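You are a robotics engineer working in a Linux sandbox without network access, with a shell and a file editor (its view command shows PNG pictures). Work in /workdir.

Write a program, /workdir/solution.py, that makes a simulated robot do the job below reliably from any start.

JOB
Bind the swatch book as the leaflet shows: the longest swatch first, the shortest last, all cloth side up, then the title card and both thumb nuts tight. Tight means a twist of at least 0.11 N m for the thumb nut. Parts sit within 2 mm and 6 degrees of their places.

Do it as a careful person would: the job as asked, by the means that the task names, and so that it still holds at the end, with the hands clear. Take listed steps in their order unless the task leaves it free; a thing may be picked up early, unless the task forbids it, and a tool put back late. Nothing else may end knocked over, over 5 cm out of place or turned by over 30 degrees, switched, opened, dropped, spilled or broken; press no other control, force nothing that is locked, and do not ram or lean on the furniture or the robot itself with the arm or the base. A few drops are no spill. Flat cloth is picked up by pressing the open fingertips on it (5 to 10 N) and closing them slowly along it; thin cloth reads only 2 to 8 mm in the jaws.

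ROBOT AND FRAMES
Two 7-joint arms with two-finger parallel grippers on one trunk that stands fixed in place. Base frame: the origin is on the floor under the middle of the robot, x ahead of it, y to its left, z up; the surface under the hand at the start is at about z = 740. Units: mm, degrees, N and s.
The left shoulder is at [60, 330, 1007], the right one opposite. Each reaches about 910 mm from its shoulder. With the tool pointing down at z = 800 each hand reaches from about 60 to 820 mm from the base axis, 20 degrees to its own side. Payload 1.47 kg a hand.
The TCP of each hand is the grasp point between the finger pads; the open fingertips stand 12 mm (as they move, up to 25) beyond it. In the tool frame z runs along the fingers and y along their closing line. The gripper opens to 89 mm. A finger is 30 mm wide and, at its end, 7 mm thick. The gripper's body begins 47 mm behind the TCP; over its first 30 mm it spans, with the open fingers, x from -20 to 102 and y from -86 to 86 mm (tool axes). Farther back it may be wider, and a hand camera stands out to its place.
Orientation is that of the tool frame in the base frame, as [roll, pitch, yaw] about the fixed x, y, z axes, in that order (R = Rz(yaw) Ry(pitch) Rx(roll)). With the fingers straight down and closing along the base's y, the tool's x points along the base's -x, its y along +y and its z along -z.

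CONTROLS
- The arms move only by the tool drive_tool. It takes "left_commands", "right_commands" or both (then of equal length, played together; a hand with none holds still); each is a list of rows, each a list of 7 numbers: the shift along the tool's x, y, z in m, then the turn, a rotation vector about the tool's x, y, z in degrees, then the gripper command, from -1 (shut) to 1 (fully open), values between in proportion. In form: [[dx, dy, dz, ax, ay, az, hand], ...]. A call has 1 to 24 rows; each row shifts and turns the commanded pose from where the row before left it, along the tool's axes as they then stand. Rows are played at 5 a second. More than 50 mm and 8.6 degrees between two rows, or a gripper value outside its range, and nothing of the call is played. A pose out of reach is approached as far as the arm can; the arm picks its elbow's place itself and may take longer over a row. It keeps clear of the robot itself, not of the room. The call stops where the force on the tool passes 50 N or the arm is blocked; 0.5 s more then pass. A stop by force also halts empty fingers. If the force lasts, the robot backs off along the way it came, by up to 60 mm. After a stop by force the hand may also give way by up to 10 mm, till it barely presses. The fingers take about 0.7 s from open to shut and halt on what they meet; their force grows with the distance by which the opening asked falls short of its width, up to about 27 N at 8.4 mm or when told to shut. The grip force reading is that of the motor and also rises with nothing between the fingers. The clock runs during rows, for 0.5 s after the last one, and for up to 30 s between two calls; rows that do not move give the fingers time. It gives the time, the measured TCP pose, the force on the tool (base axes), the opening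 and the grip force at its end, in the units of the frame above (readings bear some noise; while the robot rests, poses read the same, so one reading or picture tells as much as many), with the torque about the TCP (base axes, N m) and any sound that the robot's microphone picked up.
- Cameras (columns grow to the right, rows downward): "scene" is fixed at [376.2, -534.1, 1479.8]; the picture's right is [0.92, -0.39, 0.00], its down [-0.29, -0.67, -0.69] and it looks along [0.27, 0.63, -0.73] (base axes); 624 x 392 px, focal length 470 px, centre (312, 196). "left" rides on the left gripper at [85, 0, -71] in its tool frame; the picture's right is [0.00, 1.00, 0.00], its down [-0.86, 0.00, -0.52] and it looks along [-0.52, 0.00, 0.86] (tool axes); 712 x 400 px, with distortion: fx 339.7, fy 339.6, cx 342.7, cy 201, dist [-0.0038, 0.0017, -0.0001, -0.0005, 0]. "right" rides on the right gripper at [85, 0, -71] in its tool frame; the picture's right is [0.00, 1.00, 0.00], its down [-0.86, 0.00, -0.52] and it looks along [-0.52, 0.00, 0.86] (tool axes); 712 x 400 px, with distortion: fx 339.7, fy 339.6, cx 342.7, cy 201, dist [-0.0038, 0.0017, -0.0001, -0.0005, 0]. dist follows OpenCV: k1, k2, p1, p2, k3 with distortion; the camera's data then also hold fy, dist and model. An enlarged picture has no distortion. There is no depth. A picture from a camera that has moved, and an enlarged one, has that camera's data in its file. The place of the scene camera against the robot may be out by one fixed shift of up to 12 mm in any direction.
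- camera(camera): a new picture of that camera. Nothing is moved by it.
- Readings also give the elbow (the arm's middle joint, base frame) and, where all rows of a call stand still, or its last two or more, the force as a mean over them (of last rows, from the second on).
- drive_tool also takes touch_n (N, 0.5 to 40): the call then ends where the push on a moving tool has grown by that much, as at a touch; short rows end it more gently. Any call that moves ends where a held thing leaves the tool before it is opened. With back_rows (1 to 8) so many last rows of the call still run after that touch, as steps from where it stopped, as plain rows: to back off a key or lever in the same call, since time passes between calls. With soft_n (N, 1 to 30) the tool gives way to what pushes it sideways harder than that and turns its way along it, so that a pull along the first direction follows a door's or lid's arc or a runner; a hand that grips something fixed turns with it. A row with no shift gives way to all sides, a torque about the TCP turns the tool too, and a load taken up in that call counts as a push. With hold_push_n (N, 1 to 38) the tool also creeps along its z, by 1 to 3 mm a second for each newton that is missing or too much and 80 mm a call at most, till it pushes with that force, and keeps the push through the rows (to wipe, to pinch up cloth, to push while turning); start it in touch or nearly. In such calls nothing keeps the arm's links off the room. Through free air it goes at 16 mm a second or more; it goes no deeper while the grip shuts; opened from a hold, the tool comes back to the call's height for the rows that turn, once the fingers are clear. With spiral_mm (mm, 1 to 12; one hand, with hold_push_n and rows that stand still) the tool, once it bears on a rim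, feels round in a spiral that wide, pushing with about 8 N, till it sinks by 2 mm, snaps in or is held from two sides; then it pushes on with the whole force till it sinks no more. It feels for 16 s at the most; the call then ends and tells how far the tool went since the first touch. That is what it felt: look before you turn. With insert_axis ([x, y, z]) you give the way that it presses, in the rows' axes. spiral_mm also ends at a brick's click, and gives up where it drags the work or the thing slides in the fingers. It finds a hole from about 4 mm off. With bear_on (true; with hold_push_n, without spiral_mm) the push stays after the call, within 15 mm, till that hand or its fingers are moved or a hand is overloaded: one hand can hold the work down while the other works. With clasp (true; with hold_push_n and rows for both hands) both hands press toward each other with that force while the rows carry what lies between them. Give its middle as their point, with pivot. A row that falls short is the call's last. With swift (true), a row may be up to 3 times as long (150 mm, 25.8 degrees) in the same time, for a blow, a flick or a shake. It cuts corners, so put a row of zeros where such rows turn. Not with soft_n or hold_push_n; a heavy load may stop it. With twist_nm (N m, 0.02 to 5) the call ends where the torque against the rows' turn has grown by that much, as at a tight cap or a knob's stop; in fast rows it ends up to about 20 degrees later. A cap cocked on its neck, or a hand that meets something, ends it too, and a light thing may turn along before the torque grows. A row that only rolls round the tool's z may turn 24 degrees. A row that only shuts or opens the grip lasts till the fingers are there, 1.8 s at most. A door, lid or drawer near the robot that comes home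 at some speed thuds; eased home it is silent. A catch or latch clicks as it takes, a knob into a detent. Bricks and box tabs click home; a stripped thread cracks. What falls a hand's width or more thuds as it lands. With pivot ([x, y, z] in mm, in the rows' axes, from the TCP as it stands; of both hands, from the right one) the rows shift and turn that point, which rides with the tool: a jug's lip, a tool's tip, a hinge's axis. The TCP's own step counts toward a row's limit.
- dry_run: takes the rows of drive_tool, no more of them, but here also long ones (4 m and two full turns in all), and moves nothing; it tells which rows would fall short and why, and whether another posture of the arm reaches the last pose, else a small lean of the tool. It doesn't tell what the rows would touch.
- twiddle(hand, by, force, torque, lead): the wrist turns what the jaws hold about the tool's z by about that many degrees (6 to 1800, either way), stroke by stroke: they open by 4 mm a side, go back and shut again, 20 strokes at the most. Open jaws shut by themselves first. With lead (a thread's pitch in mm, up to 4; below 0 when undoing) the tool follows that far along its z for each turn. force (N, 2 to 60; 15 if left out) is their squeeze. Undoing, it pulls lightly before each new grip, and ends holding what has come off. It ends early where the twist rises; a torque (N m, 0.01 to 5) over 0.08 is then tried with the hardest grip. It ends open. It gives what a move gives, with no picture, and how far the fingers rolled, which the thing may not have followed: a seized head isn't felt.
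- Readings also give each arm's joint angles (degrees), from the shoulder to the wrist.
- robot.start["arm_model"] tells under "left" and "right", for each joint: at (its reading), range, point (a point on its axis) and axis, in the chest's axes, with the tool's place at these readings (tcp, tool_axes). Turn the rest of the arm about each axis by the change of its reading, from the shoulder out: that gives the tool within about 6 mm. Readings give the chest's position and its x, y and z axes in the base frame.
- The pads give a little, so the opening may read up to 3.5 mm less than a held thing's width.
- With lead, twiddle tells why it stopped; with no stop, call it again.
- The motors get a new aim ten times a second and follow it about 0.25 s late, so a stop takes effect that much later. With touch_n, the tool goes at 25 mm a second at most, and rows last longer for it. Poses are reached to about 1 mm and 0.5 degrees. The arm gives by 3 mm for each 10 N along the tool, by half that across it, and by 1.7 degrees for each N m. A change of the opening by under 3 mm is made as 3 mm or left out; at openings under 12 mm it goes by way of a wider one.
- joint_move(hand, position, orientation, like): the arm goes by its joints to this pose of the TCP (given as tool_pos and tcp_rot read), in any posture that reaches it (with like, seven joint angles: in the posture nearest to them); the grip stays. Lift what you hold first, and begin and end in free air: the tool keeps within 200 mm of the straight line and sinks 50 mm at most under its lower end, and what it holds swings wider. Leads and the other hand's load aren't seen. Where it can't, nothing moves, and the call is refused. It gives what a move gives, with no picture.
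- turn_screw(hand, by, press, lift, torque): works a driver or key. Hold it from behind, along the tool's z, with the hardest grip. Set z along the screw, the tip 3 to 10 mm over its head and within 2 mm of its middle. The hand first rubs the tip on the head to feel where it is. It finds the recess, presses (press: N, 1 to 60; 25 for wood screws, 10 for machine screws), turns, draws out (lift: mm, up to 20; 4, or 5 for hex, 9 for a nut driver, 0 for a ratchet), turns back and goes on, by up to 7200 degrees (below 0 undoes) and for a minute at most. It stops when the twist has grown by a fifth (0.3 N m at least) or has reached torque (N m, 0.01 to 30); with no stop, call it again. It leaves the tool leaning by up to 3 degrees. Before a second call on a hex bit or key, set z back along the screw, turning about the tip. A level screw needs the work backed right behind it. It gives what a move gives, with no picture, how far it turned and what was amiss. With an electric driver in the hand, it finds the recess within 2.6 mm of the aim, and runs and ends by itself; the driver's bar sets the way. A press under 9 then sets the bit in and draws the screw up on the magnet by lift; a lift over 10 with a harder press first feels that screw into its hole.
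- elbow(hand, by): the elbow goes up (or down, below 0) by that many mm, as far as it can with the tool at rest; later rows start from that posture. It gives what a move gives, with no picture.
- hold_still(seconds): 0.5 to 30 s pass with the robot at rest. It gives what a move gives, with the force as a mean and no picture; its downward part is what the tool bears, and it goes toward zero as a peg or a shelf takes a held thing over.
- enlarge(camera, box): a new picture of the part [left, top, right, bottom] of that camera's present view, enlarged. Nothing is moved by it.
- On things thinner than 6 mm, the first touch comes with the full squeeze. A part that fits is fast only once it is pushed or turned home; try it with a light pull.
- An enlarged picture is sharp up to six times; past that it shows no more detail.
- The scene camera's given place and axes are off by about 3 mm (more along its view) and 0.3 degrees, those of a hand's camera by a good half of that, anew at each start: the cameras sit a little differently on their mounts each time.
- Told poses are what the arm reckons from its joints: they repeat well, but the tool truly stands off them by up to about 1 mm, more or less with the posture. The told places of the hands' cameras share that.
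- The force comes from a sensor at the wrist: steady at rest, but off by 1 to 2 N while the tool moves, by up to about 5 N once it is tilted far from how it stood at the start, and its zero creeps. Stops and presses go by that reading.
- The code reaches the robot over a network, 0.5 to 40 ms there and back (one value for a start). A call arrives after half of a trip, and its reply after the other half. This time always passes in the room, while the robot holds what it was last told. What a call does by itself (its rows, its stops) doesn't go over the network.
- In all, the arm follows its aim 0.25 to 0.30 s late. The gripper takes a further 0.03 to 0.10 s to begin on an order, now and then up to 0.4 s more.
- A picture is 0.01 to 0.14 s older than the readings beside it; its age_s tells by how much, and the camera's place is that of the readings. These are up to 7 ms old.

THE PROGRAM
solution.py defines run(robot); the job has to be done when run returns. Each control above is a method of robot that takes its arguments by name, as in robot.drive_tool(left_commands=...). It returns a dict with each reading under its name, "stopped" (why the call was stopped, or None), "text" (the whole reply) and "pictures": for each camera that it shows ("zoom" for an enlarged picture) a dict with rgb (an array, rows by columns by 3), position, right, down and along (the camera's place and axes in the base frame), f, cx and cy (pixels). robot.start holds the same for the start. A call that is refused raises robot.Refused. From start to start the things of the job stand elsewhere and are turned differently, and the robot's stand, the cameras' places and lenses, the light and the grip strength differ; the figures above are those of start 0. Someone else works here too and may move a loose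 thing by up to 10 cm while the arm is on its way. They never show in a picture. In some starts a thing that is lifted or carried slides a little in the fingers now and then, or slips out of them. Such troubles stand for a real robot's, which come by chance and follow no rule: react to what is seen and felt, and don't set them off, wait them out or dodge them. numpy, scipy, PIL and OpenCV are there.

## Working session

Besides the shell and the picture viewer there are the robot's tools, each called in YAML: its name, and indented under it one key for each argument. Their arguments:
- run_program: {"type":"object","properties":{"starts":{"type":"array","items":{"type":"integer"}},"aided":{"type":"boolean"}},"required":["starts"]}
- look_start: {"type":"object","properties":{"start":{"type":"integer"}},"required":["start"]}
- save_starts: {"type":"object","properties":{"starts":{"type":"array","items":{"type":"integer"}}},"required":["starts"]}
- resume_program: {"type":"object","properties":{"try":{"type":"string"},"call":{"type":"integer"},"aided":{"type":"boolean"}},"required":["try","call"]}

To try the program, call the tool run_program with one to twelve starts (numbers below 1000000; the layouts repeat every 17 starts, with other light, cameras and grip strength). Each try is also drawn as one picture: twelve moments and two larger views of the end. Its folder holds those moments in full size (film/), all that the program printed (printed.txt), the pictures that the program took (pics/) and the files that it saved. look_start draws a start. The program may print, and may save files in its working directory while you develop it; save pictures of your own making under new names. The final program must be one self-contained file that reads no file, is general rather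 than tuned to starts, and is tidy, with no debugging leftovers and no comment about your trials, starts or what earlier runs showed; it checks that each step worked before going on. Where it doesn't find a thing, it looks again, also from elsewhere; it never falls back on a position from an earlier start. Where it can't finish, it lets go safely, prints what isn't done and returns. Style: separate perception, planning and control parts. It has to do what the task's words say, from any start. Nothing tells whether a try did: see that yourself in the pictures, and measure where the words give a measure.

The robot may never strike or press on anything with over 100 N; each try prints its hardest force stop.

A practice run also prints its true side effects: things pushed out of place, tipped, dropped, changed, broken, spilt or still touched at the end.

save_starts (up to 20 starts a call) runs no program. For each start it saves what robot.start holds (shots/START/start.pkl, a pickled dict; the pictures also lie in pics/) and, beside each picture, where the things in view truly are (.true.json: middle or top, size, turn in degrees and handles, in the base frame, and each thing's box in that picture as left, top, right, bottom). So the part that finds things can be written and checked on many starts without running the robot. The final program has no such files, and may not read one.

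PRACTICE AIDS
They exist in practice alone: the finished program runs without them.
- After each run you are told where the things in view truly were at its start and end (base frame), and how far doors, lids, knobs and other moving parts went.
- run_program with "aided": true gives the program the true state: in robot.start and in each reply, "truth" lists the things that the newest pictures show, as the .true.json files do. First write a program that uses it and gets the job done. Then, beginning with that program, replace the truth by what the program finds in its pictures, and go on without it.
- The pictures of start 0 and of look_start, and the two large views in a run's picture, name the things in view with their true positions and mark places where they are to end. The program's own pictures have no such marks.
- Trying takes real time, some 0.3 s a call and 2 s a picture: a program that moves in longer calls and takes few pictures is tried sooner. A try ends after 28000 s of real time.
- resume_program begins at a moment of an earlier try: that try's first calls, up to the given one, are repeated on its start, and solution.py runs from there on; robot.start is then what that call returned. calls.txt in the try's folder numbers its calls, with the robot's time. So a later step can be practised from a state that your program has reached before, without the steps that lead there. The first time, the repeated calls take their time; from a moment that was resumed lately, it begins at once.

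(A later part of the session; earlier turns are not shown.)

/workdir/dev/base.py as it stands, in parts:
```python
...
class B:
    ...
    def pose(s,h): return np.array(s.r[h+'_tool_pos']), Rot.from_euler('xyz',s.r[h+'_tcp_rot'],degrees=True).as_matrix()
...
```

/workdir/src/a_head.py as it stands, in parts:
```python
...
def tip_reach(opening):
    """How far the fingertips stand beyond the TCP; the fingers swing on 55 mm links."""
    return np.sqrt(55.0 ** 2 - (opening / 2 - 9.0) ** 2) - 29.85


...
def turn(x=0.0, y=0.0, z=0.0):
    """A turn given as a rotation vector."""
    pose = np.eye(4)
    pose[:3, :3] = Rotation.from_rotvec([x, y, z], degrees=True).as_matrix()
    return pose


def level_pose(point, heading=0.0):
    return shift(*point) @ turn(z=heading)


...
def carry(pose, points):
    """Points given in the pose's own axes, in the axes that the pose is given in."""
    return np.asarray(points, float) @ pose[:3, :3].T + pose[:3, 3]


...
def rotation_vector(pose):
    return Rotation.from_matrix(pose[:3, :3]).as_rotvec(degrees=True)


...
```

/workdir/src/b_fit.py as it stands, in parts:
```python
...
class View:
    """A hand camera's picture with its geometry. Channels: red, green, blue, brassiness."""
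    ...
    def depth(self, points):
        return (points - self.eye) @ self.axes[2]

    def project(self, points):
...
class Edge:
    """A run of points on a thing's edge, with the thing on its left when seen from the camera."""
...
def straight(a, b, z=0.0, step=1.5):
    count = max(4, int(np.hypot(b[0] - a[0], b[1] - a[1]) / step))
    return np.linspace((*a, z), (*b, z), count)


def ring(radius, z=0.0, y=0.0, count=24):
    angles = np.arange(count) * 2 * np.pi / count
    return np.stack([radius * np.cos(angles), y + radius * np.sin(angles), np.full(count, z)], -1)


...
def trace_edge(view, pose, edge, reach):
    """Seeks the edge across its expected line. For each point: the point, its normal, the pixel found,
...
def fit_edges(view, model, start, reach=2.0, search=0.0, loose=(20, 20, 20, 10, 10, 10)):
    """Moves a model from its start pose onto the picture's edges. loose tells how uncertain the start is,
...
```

View /workdir/pics/m.png

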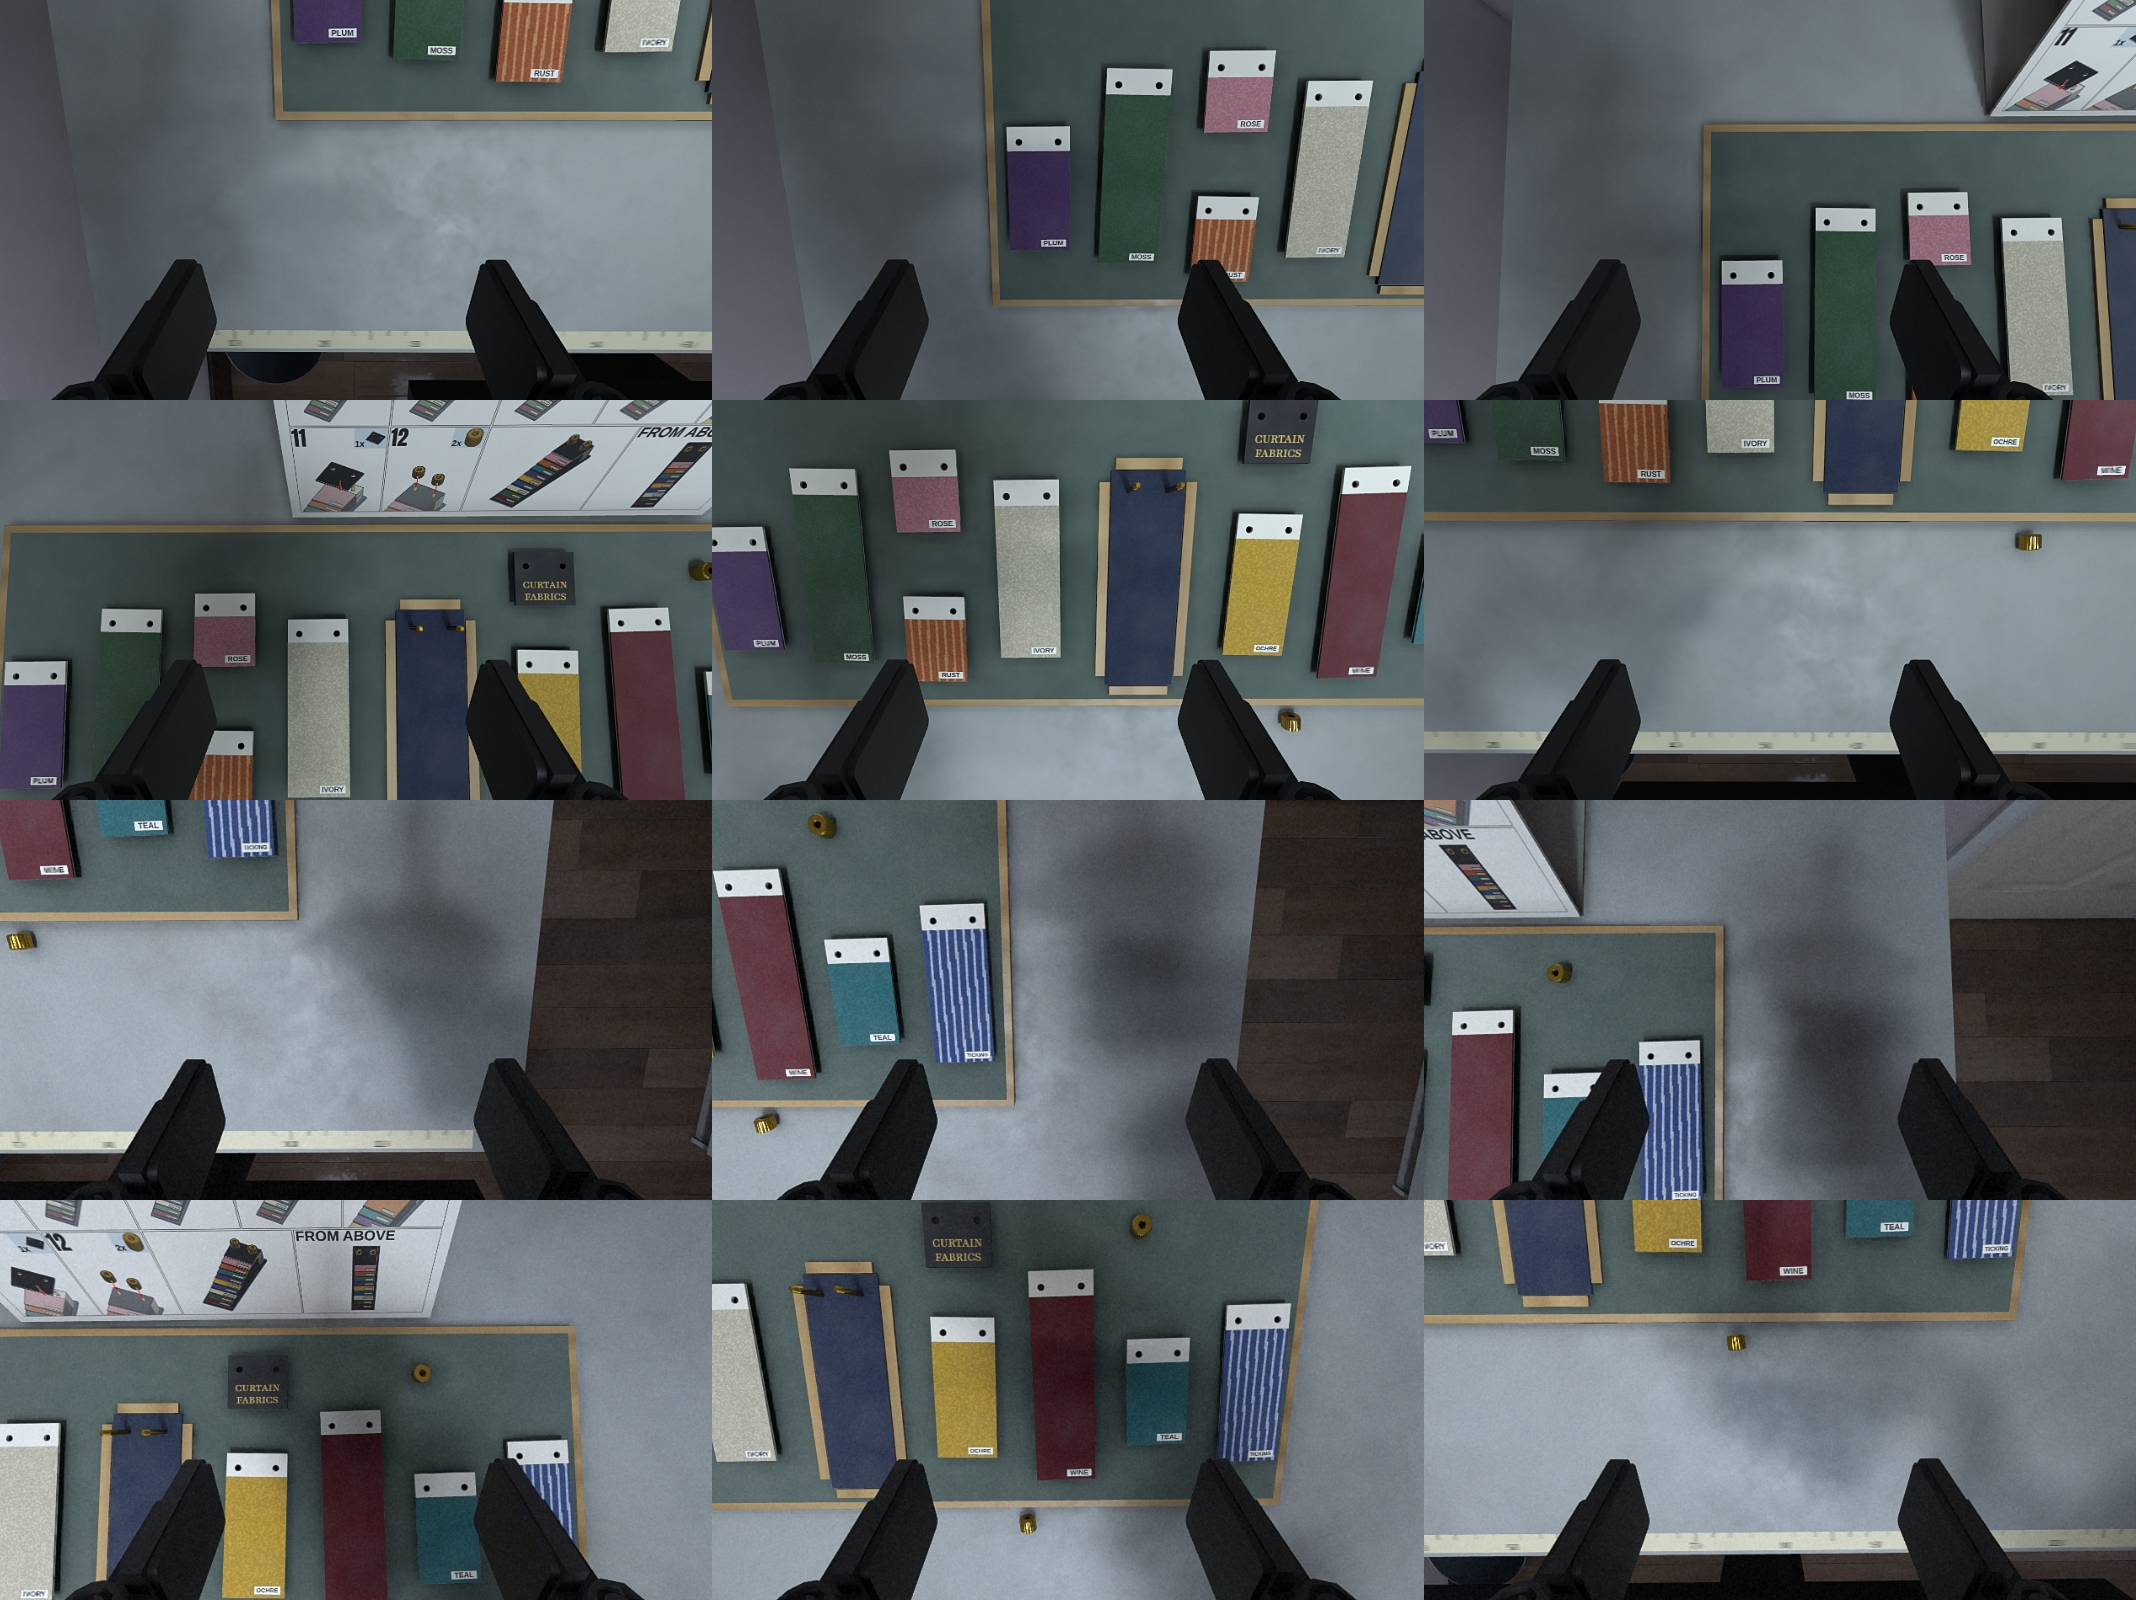

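```bash
cd /workdir && cat > dev/lib.py <<'EOF'
import glob, pickle, sys, json
import numpy as np, cv2
def source(parts=None):
    return ''.join(open(f).read().rstrip('\n')+'\n\n\n' for f in sorted(glob.glob('/workdir/src/*.py')) if parts is None or f.split('/')[-1][0] in parts).rstrip('\n')+'\n'
def load(ns,parts=None):
    src=source(parts); open('/tmp/sol.py','w').write(src)
    exec(compile(src,'/tmp/sol.py','exec'),ns)
def toolpose(r,h):
    from scipy.spatial.transform import Rotation as R
    T=np.eye(4); T[:3,:3]=R.from_euler('xyz',r[h+'_tcp_rot'],degrees=True).as_matrix(); T[:3,3]=r[h+'_tool_pos']; return T
def sheet(ims,out='/workdir/pics/m.png',cols=2,size=(712,400)):
    ims=[cv2.resize(np.ascontiguousarray(np.clip(i,0,255).astype(np.uint8)),size,interpolation=cv2.INTER_AREA) for i in ims]
    while len(ims)%cols: ims.append(ims[0]*0)
    cv2.imwrite(out,np.vstack([np.hstack(ims[i:i+cols]) for i in range(0,len(ims),cols)])[:,:,::-1])
def dots(im,px,col=(255,0,0),r=1):
    for p in np.reshape(px,(-1,2)):
        if np.all(np.abs(p)<5000): cv2.circle(im,(int(p[0]*8),int(p[1]*8)),int(r*8),col,-1,cv2.LINE_AA,3)
np.set_printoptions(precision=2,suppress=True,linewidth=200)
EOF
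cat > dev/t_cal.py <<'EOF'
import sys; sys.path.insert(0,'dev')
from lib import *
load(globals(),'ab')
def header(view,pose):
    h=CARD_WIDTH/2
    E=[Edge(ring(HOLE_RADIUS,0,y)[::-1],'lighter') for y in (-18,18)]
    E+=[Edge(straight((HEADER_END,-h+2),(HEADER_END,h-2)),'lighter',3),Edge(straight((HEADER_END-2,h),(CLOTH_START+2,h)),'lighter',3),
        Edge(straight((CLOTH_START+2,-h),(HEADER_END-2,-h)),'lighter',3),Edge(straight((CLOTH_START,h-2),(CLOTH_START,-h+2)),'lighter',0)]
    return E
ims=[]
for s in (1,2,7,11):
    L=pickle.load(open(f'runs/008_start{s}/log.pkl','rb'))
    T={t['name']:t for t in json.load(open(glob.glob(f'shots/{s}/pics/*scene*.true.json')[0]))['things']}
    off=np.array(T['book back']['centre'])-[628,134,770]
    for i,(tag,p,r,t) in enumerate(L):
        if not tag.startswith('cal'): continue
        h=tag.split()[1]
        P=np.array([604,334.5,760.] if h=='left' else [659,-155.7,760.])+off
        v=View(p,toolpose(r,h),r[h+'_width'])
        f=fit_edges(v,header,level_pose(P),2,6)
        res=[]
        for e in header(v,f.pose):
            pts,n,found,st,face,w=trace_edge(v,f.pose,e,4)
            sc=v.focal[0]/v.depth(f.pose[:3,3])
            res.append(np.nanmedian(((found-v.project(carry(f.pose,pts)))*n).sum(1))/sc)
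        print(s,i,h,f.pose[:3,3]-off,rotation_vector(f.pose),round(f.support,2),np.array(res))
        im=p['rgb'].copy()
        for e in header(v,f.pose): dots(im,v.project(carry(f.pose,e.points)))
        if s==7: ims.append(im)
sheet(ims[:9],cols=3)
EOF
time python3 dev/t_cal.py
```

```text
1 6 left [601.56 334.39 757.95] [ 0.05 -4.19 -0.88] 0.86 [-0.03 -0.03  0.17 -0.02 -0.02 -0.01]
1 7 left [602.94 331.56 754.59] [-2.58  0.42 -1.13] 0.72 [-0.06 -0.14  0.    0.36  0.   -0.11]
1 8 left [603.55 337.14 754.6 ] [ 2.64  0.08 -0.67] 0.74 [-0.15 -0.05 -0.   -0.01  0.49 -0.13]
1 9 left [604.28 332.82 756.94] [-1.13  4.78 -1.31] 0.72 [-0.07 -0.09  0.    0.06  0.   -0.02]
1 10 left [604.88 335.64 756.91] [ 1.48  3.96 -0.29] 0.75 [-0.05 -0.03  0.01  0.02  0.21 -0.04]
1 11 left [601.78 334.6  756.92] [ -0.37 -11.46  -0.78] 0.88 [-0.02  0.    0.16  0.07  0.01 -0.01]
1 12 left [600.97 334.53 758.29] [ 0.12 -1.9  -0.93] 0.86 [-0.12 -0.12  0.04 -0.01 -0.   -0.01]
1 23 right [ 662.62 -155.06  761.06] [-0.06 -4.59  1.69] 0.85 [ 0.01 -0.01  0.26 -0.04 -0.02 -0.01]
1 24 right [ 659.44 -153.79  757.76] [-2.97 -0.03  1.5 ] 0.73 [-0.03 -0.12 -0.    0.13 -0.   -0.1 ]
1 25 right [ 659.93 -157.25  758.37] [2.65 0.3  1.89] 0.69 [-0.08  0.02  0.    0.01  0.25 -0.11]
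1 26 right [ 657.68 -153.52  760.7 ] [-1.05  4.96  1.3 ] 0.69 [-0.02 -0.04  0.    0.14  0.03 -0.02]
1 27 right [ 658.21 -157.95  760.92] [0.87 4.84 1.96] 0.71 [-0.05 -0.    0.    0.04  0.1  -0.02]
1 28 right [ 661.55 -155.27  761.79] [  0.16 -13.27   1.62] 0.86 [-0.   -0.    0.16 -0.05 -0.02 -0.01]
1 29 right [ 662.59 -155.13  760.17] [ 0.01 -2.25  1.65] 0.86 [-0.09 -0.07  0.12 -0.02 -0.01 -0.01]
2 6 left [604.8  334.54 756.69] [ 0.09 -4.59 -0.86] 0.85 [-0.06 -0.02  0.19 -0.01 -0.01 -0.01]
2 7 left [604.94 334.67 753.72] [-2.33  0.23 -1.13] 0.67 [-0.09 -0.1   0.01  0.05  0.   -0.13]
2 8 left [603.42 335.78 753.25] [ 2.77 -0.06 -0.6 ] 0.7 [-0.13 -0.04 -0.01  0.    0.24 -0.14]
2 9 left [604.48 336.39 756.19] [-0.89  4.76 -1.18] 0.69 [-0.07 -0.06  0.    0.04  0.01 -0.02]
2 10 left [603.58 335.2  755.91] [ 1.17  4.74 -0.38] 0.72 [-0.05 -0.    0.    0.04  0.18 -0.03]
2 11 left [605.64 334.6  756.69] [ -0.2  -13.13  -0.81] 0.88 [-0.02 -0.01  0.15 -0.   -0.   -0.01]
2 12 left [603.94 334.86 756.45] [ 0.1  -2.3  -0.84] 0.86 [-0.09 -0.11  0.08 -0.02 -0.01 -0.01]
2 23 right [ 658.75 -156.1   760.27] [ 0.02 -4.26  1.55] 0.86 [ 0.   -0.01  0.26 -0.02 -0.01 -0.01]
2 24 right [ 659.19 -157.02  757.37] [-2.82 -0.07  1.4 ] 0.74 [-0.04 -0.13 -0.01  0.48  0.   -0.1 ]
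2 25 right [ 658.57 -154.46  757.45] [2.72 0.23 1.76] 0.72 [-0.14 -0.02 -0.    0.    0.49 -0.12]
2 26 right [ 659.45 -156.02  759.39] [-1.48  3.98  1.04] 0.73 [-0.05 -0.08 -0.    0.23  0.01 -0.03]
2 27 right [ 658.93 -155.53  759.62] [1.19 4.39 1.99] 0.72 [-0.08 -0.01 -0.    0.03  0.11 -0.02]
2 28 right [ 657.91 -156.28  759.52] [  0.34 -12.08   1.49] 0.9 [ 0.02  0.    0.21  0.05  0.12 -0.01]
2 29 right [ 658.87 -156.32  760.47] [-0.03 -1.97  1.62] 0.88 [-0.11 -0.07  0.13 -0.01 -0.01 -0.01]
7 6 left [602.83 333.95 758.51] [-0.21 -4.42 -0.97] 0.85 [-0.06 -0.02  0.17 -0.01 -0.02 -0.01]
7 7 left [603.89 330.93 755.49] [-2.59  0.06 -1.25] 0.75 [-0.08 -0.13 -0.    0.45  0.   -0.11]
7 8 left [604.72 335.66 755.32] [ 2.62  0.29 -0.75] 0.74 [-0.15 -0.04 -0.   -0.    0.51 -0.13]
7 9 left [604.82 331.74 757.56] [-1.32  3.99 -1.53] 0.72 [-0.06 -0.09  0.    0.14  0.   -0.02]
7 10 left [605.65 334.12 757.7 ] [ 1.31  4.29 -0.51] 0.74 [-0.09 -0.01  0.    0.02  0.2  -0.03]
7 11 left [603.25 333.86 757.94] [ -0.16 -12.09  -1.05] 0.83 [-0.05 -0.02  0.13 -0.03 -0.   -0.01]
7 12 left [602.65 333.97 758.45] [-0.2  -2.13 -0.94] 0.86 [-0.09 -0.1  -0.05 -0.01 -0.   -0.01]
7 23 right [ 658.23 -157.08  758.55] [ 0.2  -4.24  1.6 ] 0.87 [ 0.01 -0.04  0.2  -0.02 -0.01 -0.01]
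7 24 right [ 661.75 -157.6   754.9 ] [-2.98  0.31  1.35] 0.74 [-0.05 -0.13 -0.01  0.51  0.01 -0.12]
7 25 right [ 657.58 -152.49  755.22] [ 2.71 -0.23  1.78] 0.75 [-0.07 -0.03  0.    0.    0.41 -0.11]
7 26 right [ 662.77 -154.66  758.14] [-1.23  4.89  1.21] 0.7 [-0.02 -0.06 -0.    0.09  0.02 -0.02]
7 27 right [ 659.41 -152.04  756.81] [1.47 3.54 2.23] 0.75 [-0.1  -0.04 -0.    0.02  0.23 -0.04]
7 28 right [ 658.91 -157.21  757.53] [  0.66 -11.79   1.56] 0.88 [-0.   -0.01  0.19 -0.01  0.09 -0.01]
7 29 right [ 657.95 -157.25  758.89] [ 0.16 -2.07  1.59] 0.86 [-0.11 -0.09 -0.01 -0.01 -0.   -0.01]
11 6 left [602.81 332.18 757.1 ] [ 0.2  -5.03 -1.01] 0.86 [-0.05 -0.03  0.32 -0.01 -0.02 -0.01]
11 7 left [606.31 330.75 754.04] [-2.32  0.15 -1.17] 0.75 [-0.05 -0.09  0.01  0.47  0.   -0.08]
11 8 left [602.89 336.77 754.08] [ 2.59 -0.07 -0.76] 0.72 [-0.1   0.   -0.    0.    0.47 -0.12]
11 9 left [607.51 333.22 756.11] [-1.26  3.93 -1.38] 0.71 [-0.02 -0.05  0.    0.12  0.01 -0.02]
11 10 left [605.07 336.78 755.38] [ 1.92  2.68 -0.22] 0.77 [-0.07 -0.    0.    0.02  0.41 -0.06]
11 11 left [603.69 332.06 756.12] [ -0.24 -12.47  -0.85] 0.87 [ 0.    0.01  0.29  0.02 -0.06 -0.01]
11 12 left [602.07 332.22 757.33] [ 0.25 -2.51 -1.08] 0.88 [-0.09 -0.07  0.14 -0.01 -0.02 -0.01]
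11 23 right [ 657.78 -153.7   758.87] [ 0.04 -4.58  1.7 ] 0.85 [-0.03 -0.03  0.27 -0.04 -0.02 -0.01]
11 24 right [ 658.2  -157.84  756.01] [-2.75 -0.16  1.5 ] 0.74 [-0.03 -0.11 -0.01  0.48 -0.   -0.1 ]
11 25 right [ 660.48 -152.52  755.51] [2.74 0.16 1.9 ] 0.78 [-0.13 -0.   -0.    0.01  0.48 -0.11]
11 26 right [ 659.69 -157.33  757.76] [-1.6   3.49  1.07] 0.74 [-0.05 -0.08  0.    0.31  0.01 -0.04]
11 27 right [ 661.45 -154.77  758.12] [1.11 3.97 2.13] 0.72 [-0.08 -0.01  0.01  0.03  0.13 -0.03]
11 28 right [ 657.46 -153.57  757.73] [  0.36 -11.79   1.67] 0.89 [ 0.02  0.01  0.23 -0.    0.1  -0.01]
11 29 right [ 657.84 -154.1   759.11] [ 0.06 -2.27  1.65] 0.87 [-0.11 -0.08  0.09 -0.02 -0.01 -0.01]
real	0m2.791s
user	0m2.821s
sys	0m0.149s
```

View /workdir/pics/m.png

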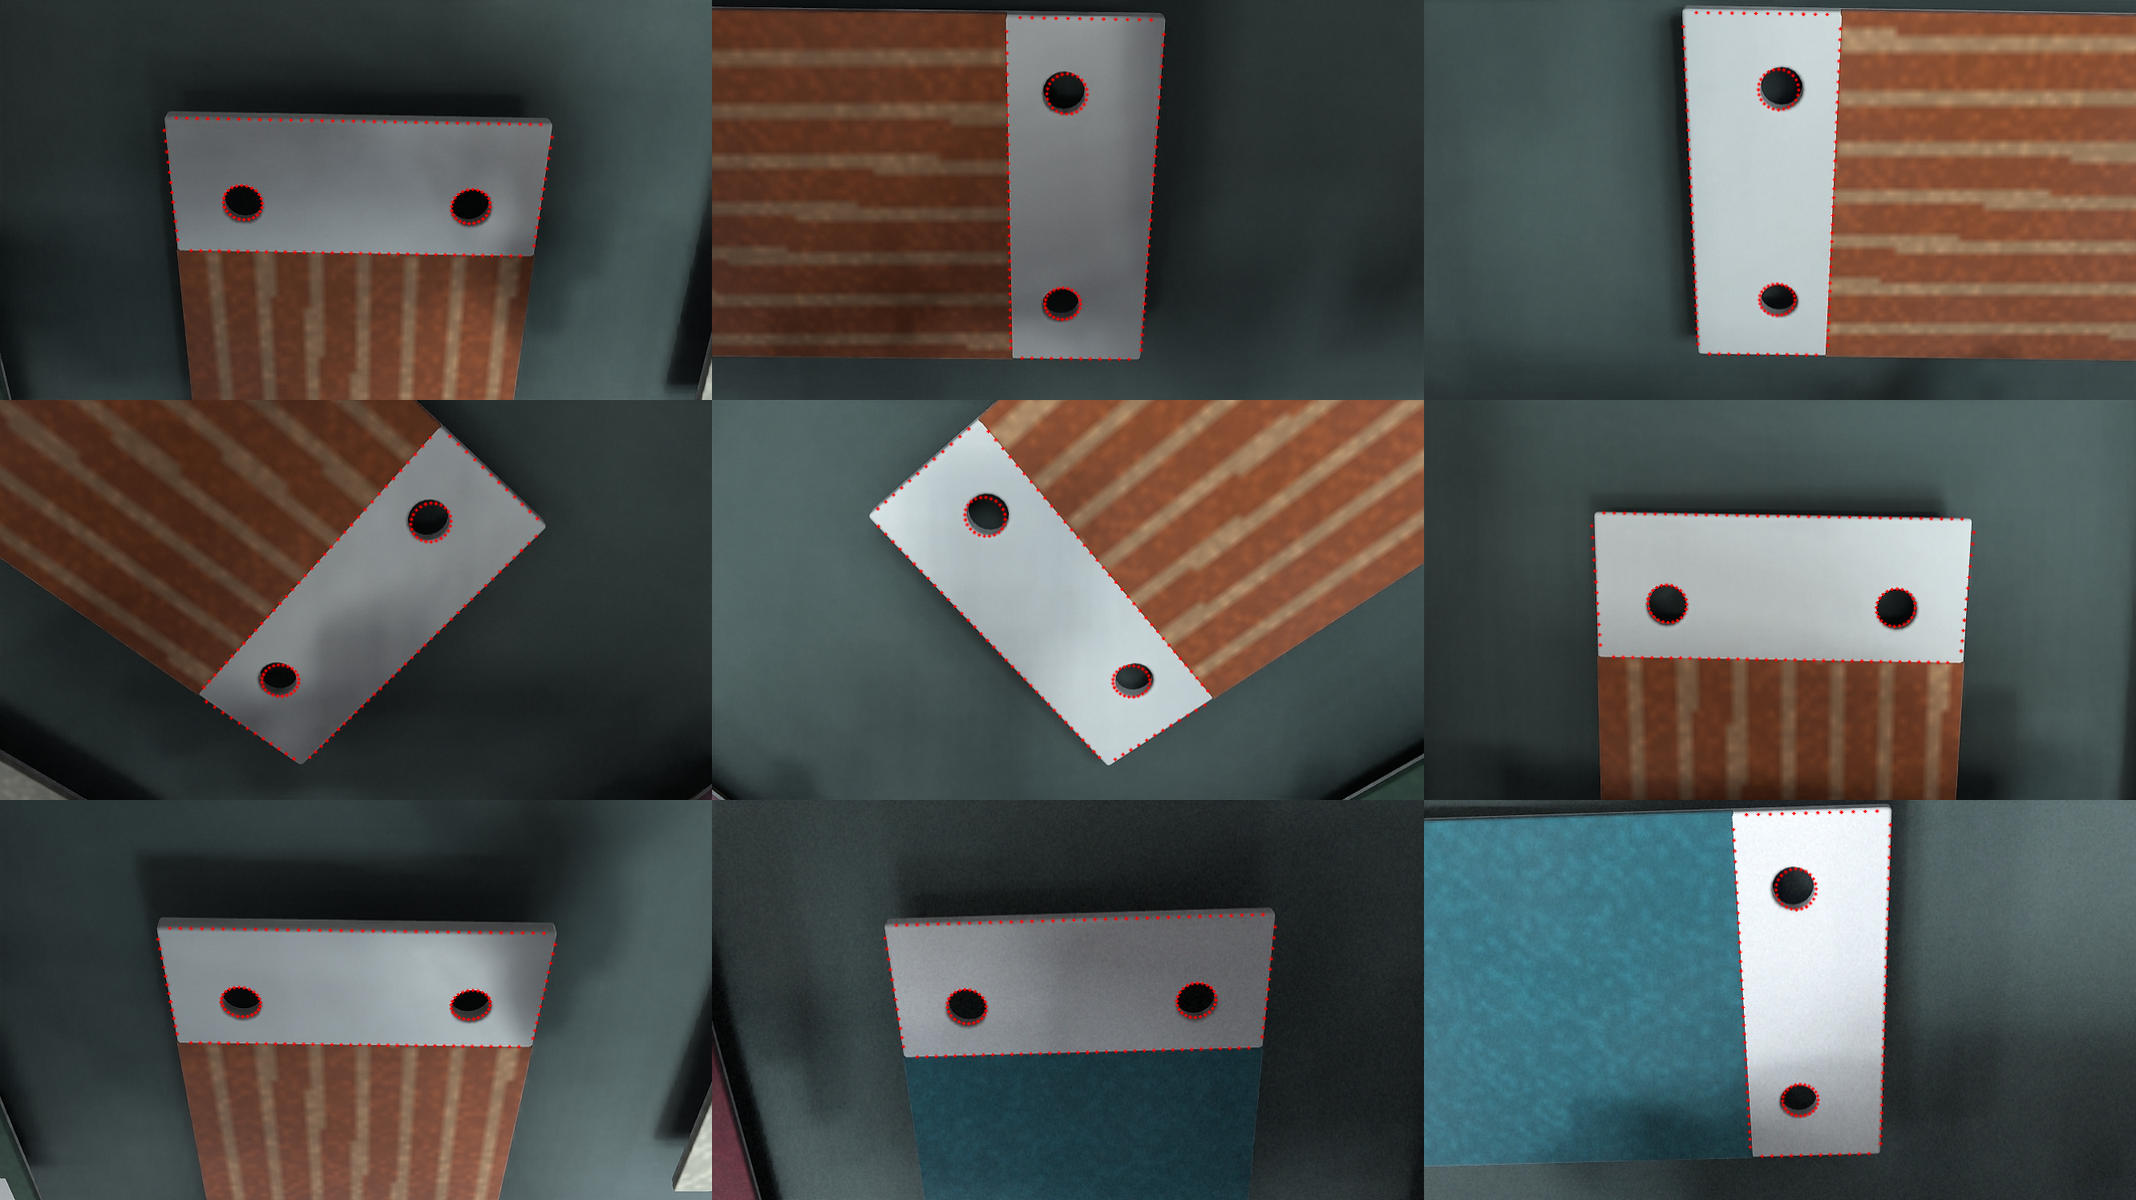

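```bash
cd /workdir && cat > dev/t_bundle.py <<'EOF'
import sys; sys.path.insert(0,'dev')
from lib import *
from scipy.optimize import least_squares
import copy
load(globals(),'ab')
def header(D):
    he,cs,w,hr,hs=D; h=w/2
    E=[Edge(ring(hr,0,y)[::-1],'lighter',3) for y in (-hs/2,hs/2)]
    E+=[Edge(straight((he,-27),(he,27)),'lighter',3),Edge(straight((11,h),(-6,h)),'lighter',3),
        Edge(straight((-6,-h),(11,-h)),'lighter',3),Edge(straight((cs,27),(cs,-27)),'lighter',0)]
    return E
D0=np.array([14,-9,58,3.05,36.])
out={}
for s in (1,2,7,11):
  L=pickle.load(open(f'runs/008_start{s}/log.pkl','rb'))
  T={t['name']:t for t in json.load(open(glob.glob(f'shots/{s}/pics/*scene*.true.json')[0]))['things']}
  off=np.array(T['book back']['centre'])-[628,134,770]
  for h in ('left','right'):
    obs=[]
    P=np.array([604,334.5,760.] if h=='left' else [659,-155.7,760.])+off
    for i,(tag,p,r,t) in enumerate(L):
        if tag!='cal '+h: continue
        v=View(p,toolpose(r,h),r[h+'_width'])
        f=fit_edges(v,lambda a,b:header(D0),level_pose(P),2,6)
        tr=[trace_edge(v,f.pose,e,5) for e in header(D0)]
        obs.append((v,tr))
    def res(x,detail=False):
        D=np.r_[x[:2],58,x[2:4]]; pose=level_pose(x[4:7],x[7])@turn(*x[14:16]); R=[]
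        for k,(v,tr) in enumerate(obs):
            w=copy.copy(v); w.eye=v.eye+v.tool[:3,:3]@x[8:11]+x[16+3*k:19+3*k]; w.axes=v.axes@(v.tool[:3,:3]@turn(*x[11:14])[:3,:3]@v.tool[:3,:3].T).T
            for e,(pts,n,found,st,face,wt) in zip(header(D),tr):
                ok=(face<0.3)&(np.nan_to_num(st)>0.1)
                R.append((((found-w.project(carry(pose,e.points)))*n).sum(1))[ok]/0.5)
        return np.concatenate(R+[x[8:11]/2,x[11:14]/0.2,x[14:16]/0.2,x[16:]/0.3])
    x0=np.r_[14,-9,3.05,36,P,0,np.zeros(8),np.zeros(21)]
    sol=least_squares(res,x0,loss='soft_l1'); x=sol.x
    print(s,h,'dims',x[:4],'pose',x[4:7]-off,x[7:8],x[14:16],'mount',x[8:11],x[11:14],'rms',np.std(res(x))/2,'per view',x[16:].reshape(-1,3).std(0))
    out[s,h]=x[8:14]
pickle.dump(out,open('dev/mount_world.pkl','wb'))
EOF
time python3 dev/t_bundle.py
```

```text
1 left dims [14.03 -8.25  3.16 36.1 ] pose [602.77 334.29 759.05] [-0.93] [0.02 1.02] mount [ 1.6   0.03 -1.06] [-0.11 -0.03  0.03] rms 0.20399690860681835 per view [0.11 0.08 0.14]
1 right dims [14.05 -8.26  3.12 36.08] pose [ 659.24 -155.5   759.73] [1.61] [-0.03  0.97] mount [-3.24  0.36  1.37] [0.02 0.13 0.03] rms 0.20395032332293703 per view [0.11 0.06 0.14]
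2 left dims [14.04 -8.26  3.14 36.1 ] pose [603.8  335.32 759.36] [-0.91] [0.07 0.87] mount [-0.66 -0.63 -2.58] [-0.01 -0.05  0.09] rms 0.19027450008190994 per view [0.06 0.12 0.12]
2 right dims [14.06 -8.26  3.13 36.08] pose [ 658.42 -155.87  759.12] [1.5] [-0.01  1.03] mount [-0.29 -0.24  1.27] [0.02 0.15 0.05] rms 0.1979723681916538 per view [0.1  0.1  0.08]
7 left dims [14.04 -8.26  3.15 36.1 ] pose [603.78 333.35 759.4 ] [-0.99] [-0.02  0.85] mount [ 1.06  0.71 -0.81] [ 0.09  0.01 -0.02] rms 0.1793252257166978 per view [0.1  0.09 0.14]
7 right dims [14.04 -8.25  3.15 36.09] pose [ 659.37 -155.    760.03] [1.52] [-0.06  0.93] mount [ 1.18 -2.55 -1.56] [-0.21  0.05  0.07] rms 0.19367957661541976 per view [0.13 0.08 0.13]
11 left dims [14.05 -8.28  3.09 36.08] pose [604.29 333.8  759.46] [-0.95] [0.05 0.66] mount [ 1.66 -1.85 -2.39] [-0.1   0.03  0.02] rms 0.17327027289679373 per view [0.08 0.07 0.11]
11 right dims [14.05 -8.27  3.13 36.1 ] pose [ 658.88 -155.13  758.32] [1.76] [0.01 0.75] mount [1.2  1.07 0.55] [-0.03  0.08 -0.09] rms 0.16733063661625291 per view [0.08 0.16 0.14]
real	0m14.562s
user	0m25.226s
sys	0m0.182s
```

```bash
cd /workdir && cat > dev/t_fing2.py <<'EOF'
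import sys; sys.path.insert(0,'dev')
from lib import *
load(globals(),'ab')
M=pickle.load(open('dev/mount_world.pkl','rb'))
ims=[]
for s,h,i in ((1,'left',0),(1,'right',17),(11,'left',0)):
    L=pickle.load(open(f'runs/008_start{s}/log.pkl','rb'))
    tag,p,r,t=L[i]; T=toolpose(r,h)
    v=View(p,T,None,M[s,h][:3]); w=r[h+'_width']; e=tip_reach(w)
    for sg,x0 in ((-1,100),(1,440)):
        im=cv2.resize(np.clip((p['rgb'][240:400,x0:x0+160]/255.)**0.55*255,0,255).astype(np.uint8),None,fx=5,fy=5,interpolation=cv2.INTER_CUBIC)
        for a,b,c in (((15,w/2,e),(-15,w/2,e),(255,0,0)),((15,w/2,e),(15,w/2+7,e),(0,255,0)),((-15,w/2,e),(-15,w/2,e-30),(0,0,255)),((15,w/2+7,e),(15,w/2+7,e-30),(255,255,0)),((15,w/2,e),(15,w/2,e-30),(255,0,255))):
            P=np.linspace(a,b,11)*[1,sg,1]
            dots(im,(v.project(carry(T,P))-[x0,240]+.5)*5-.5,c,2)
        ims.append(im)
sheet([ims[i] for i in (0,2,4,1,3,5)],cols=3,size=(700,700))
EOF
python3 dev/t_fing2.py
```

```text
(no output)
```

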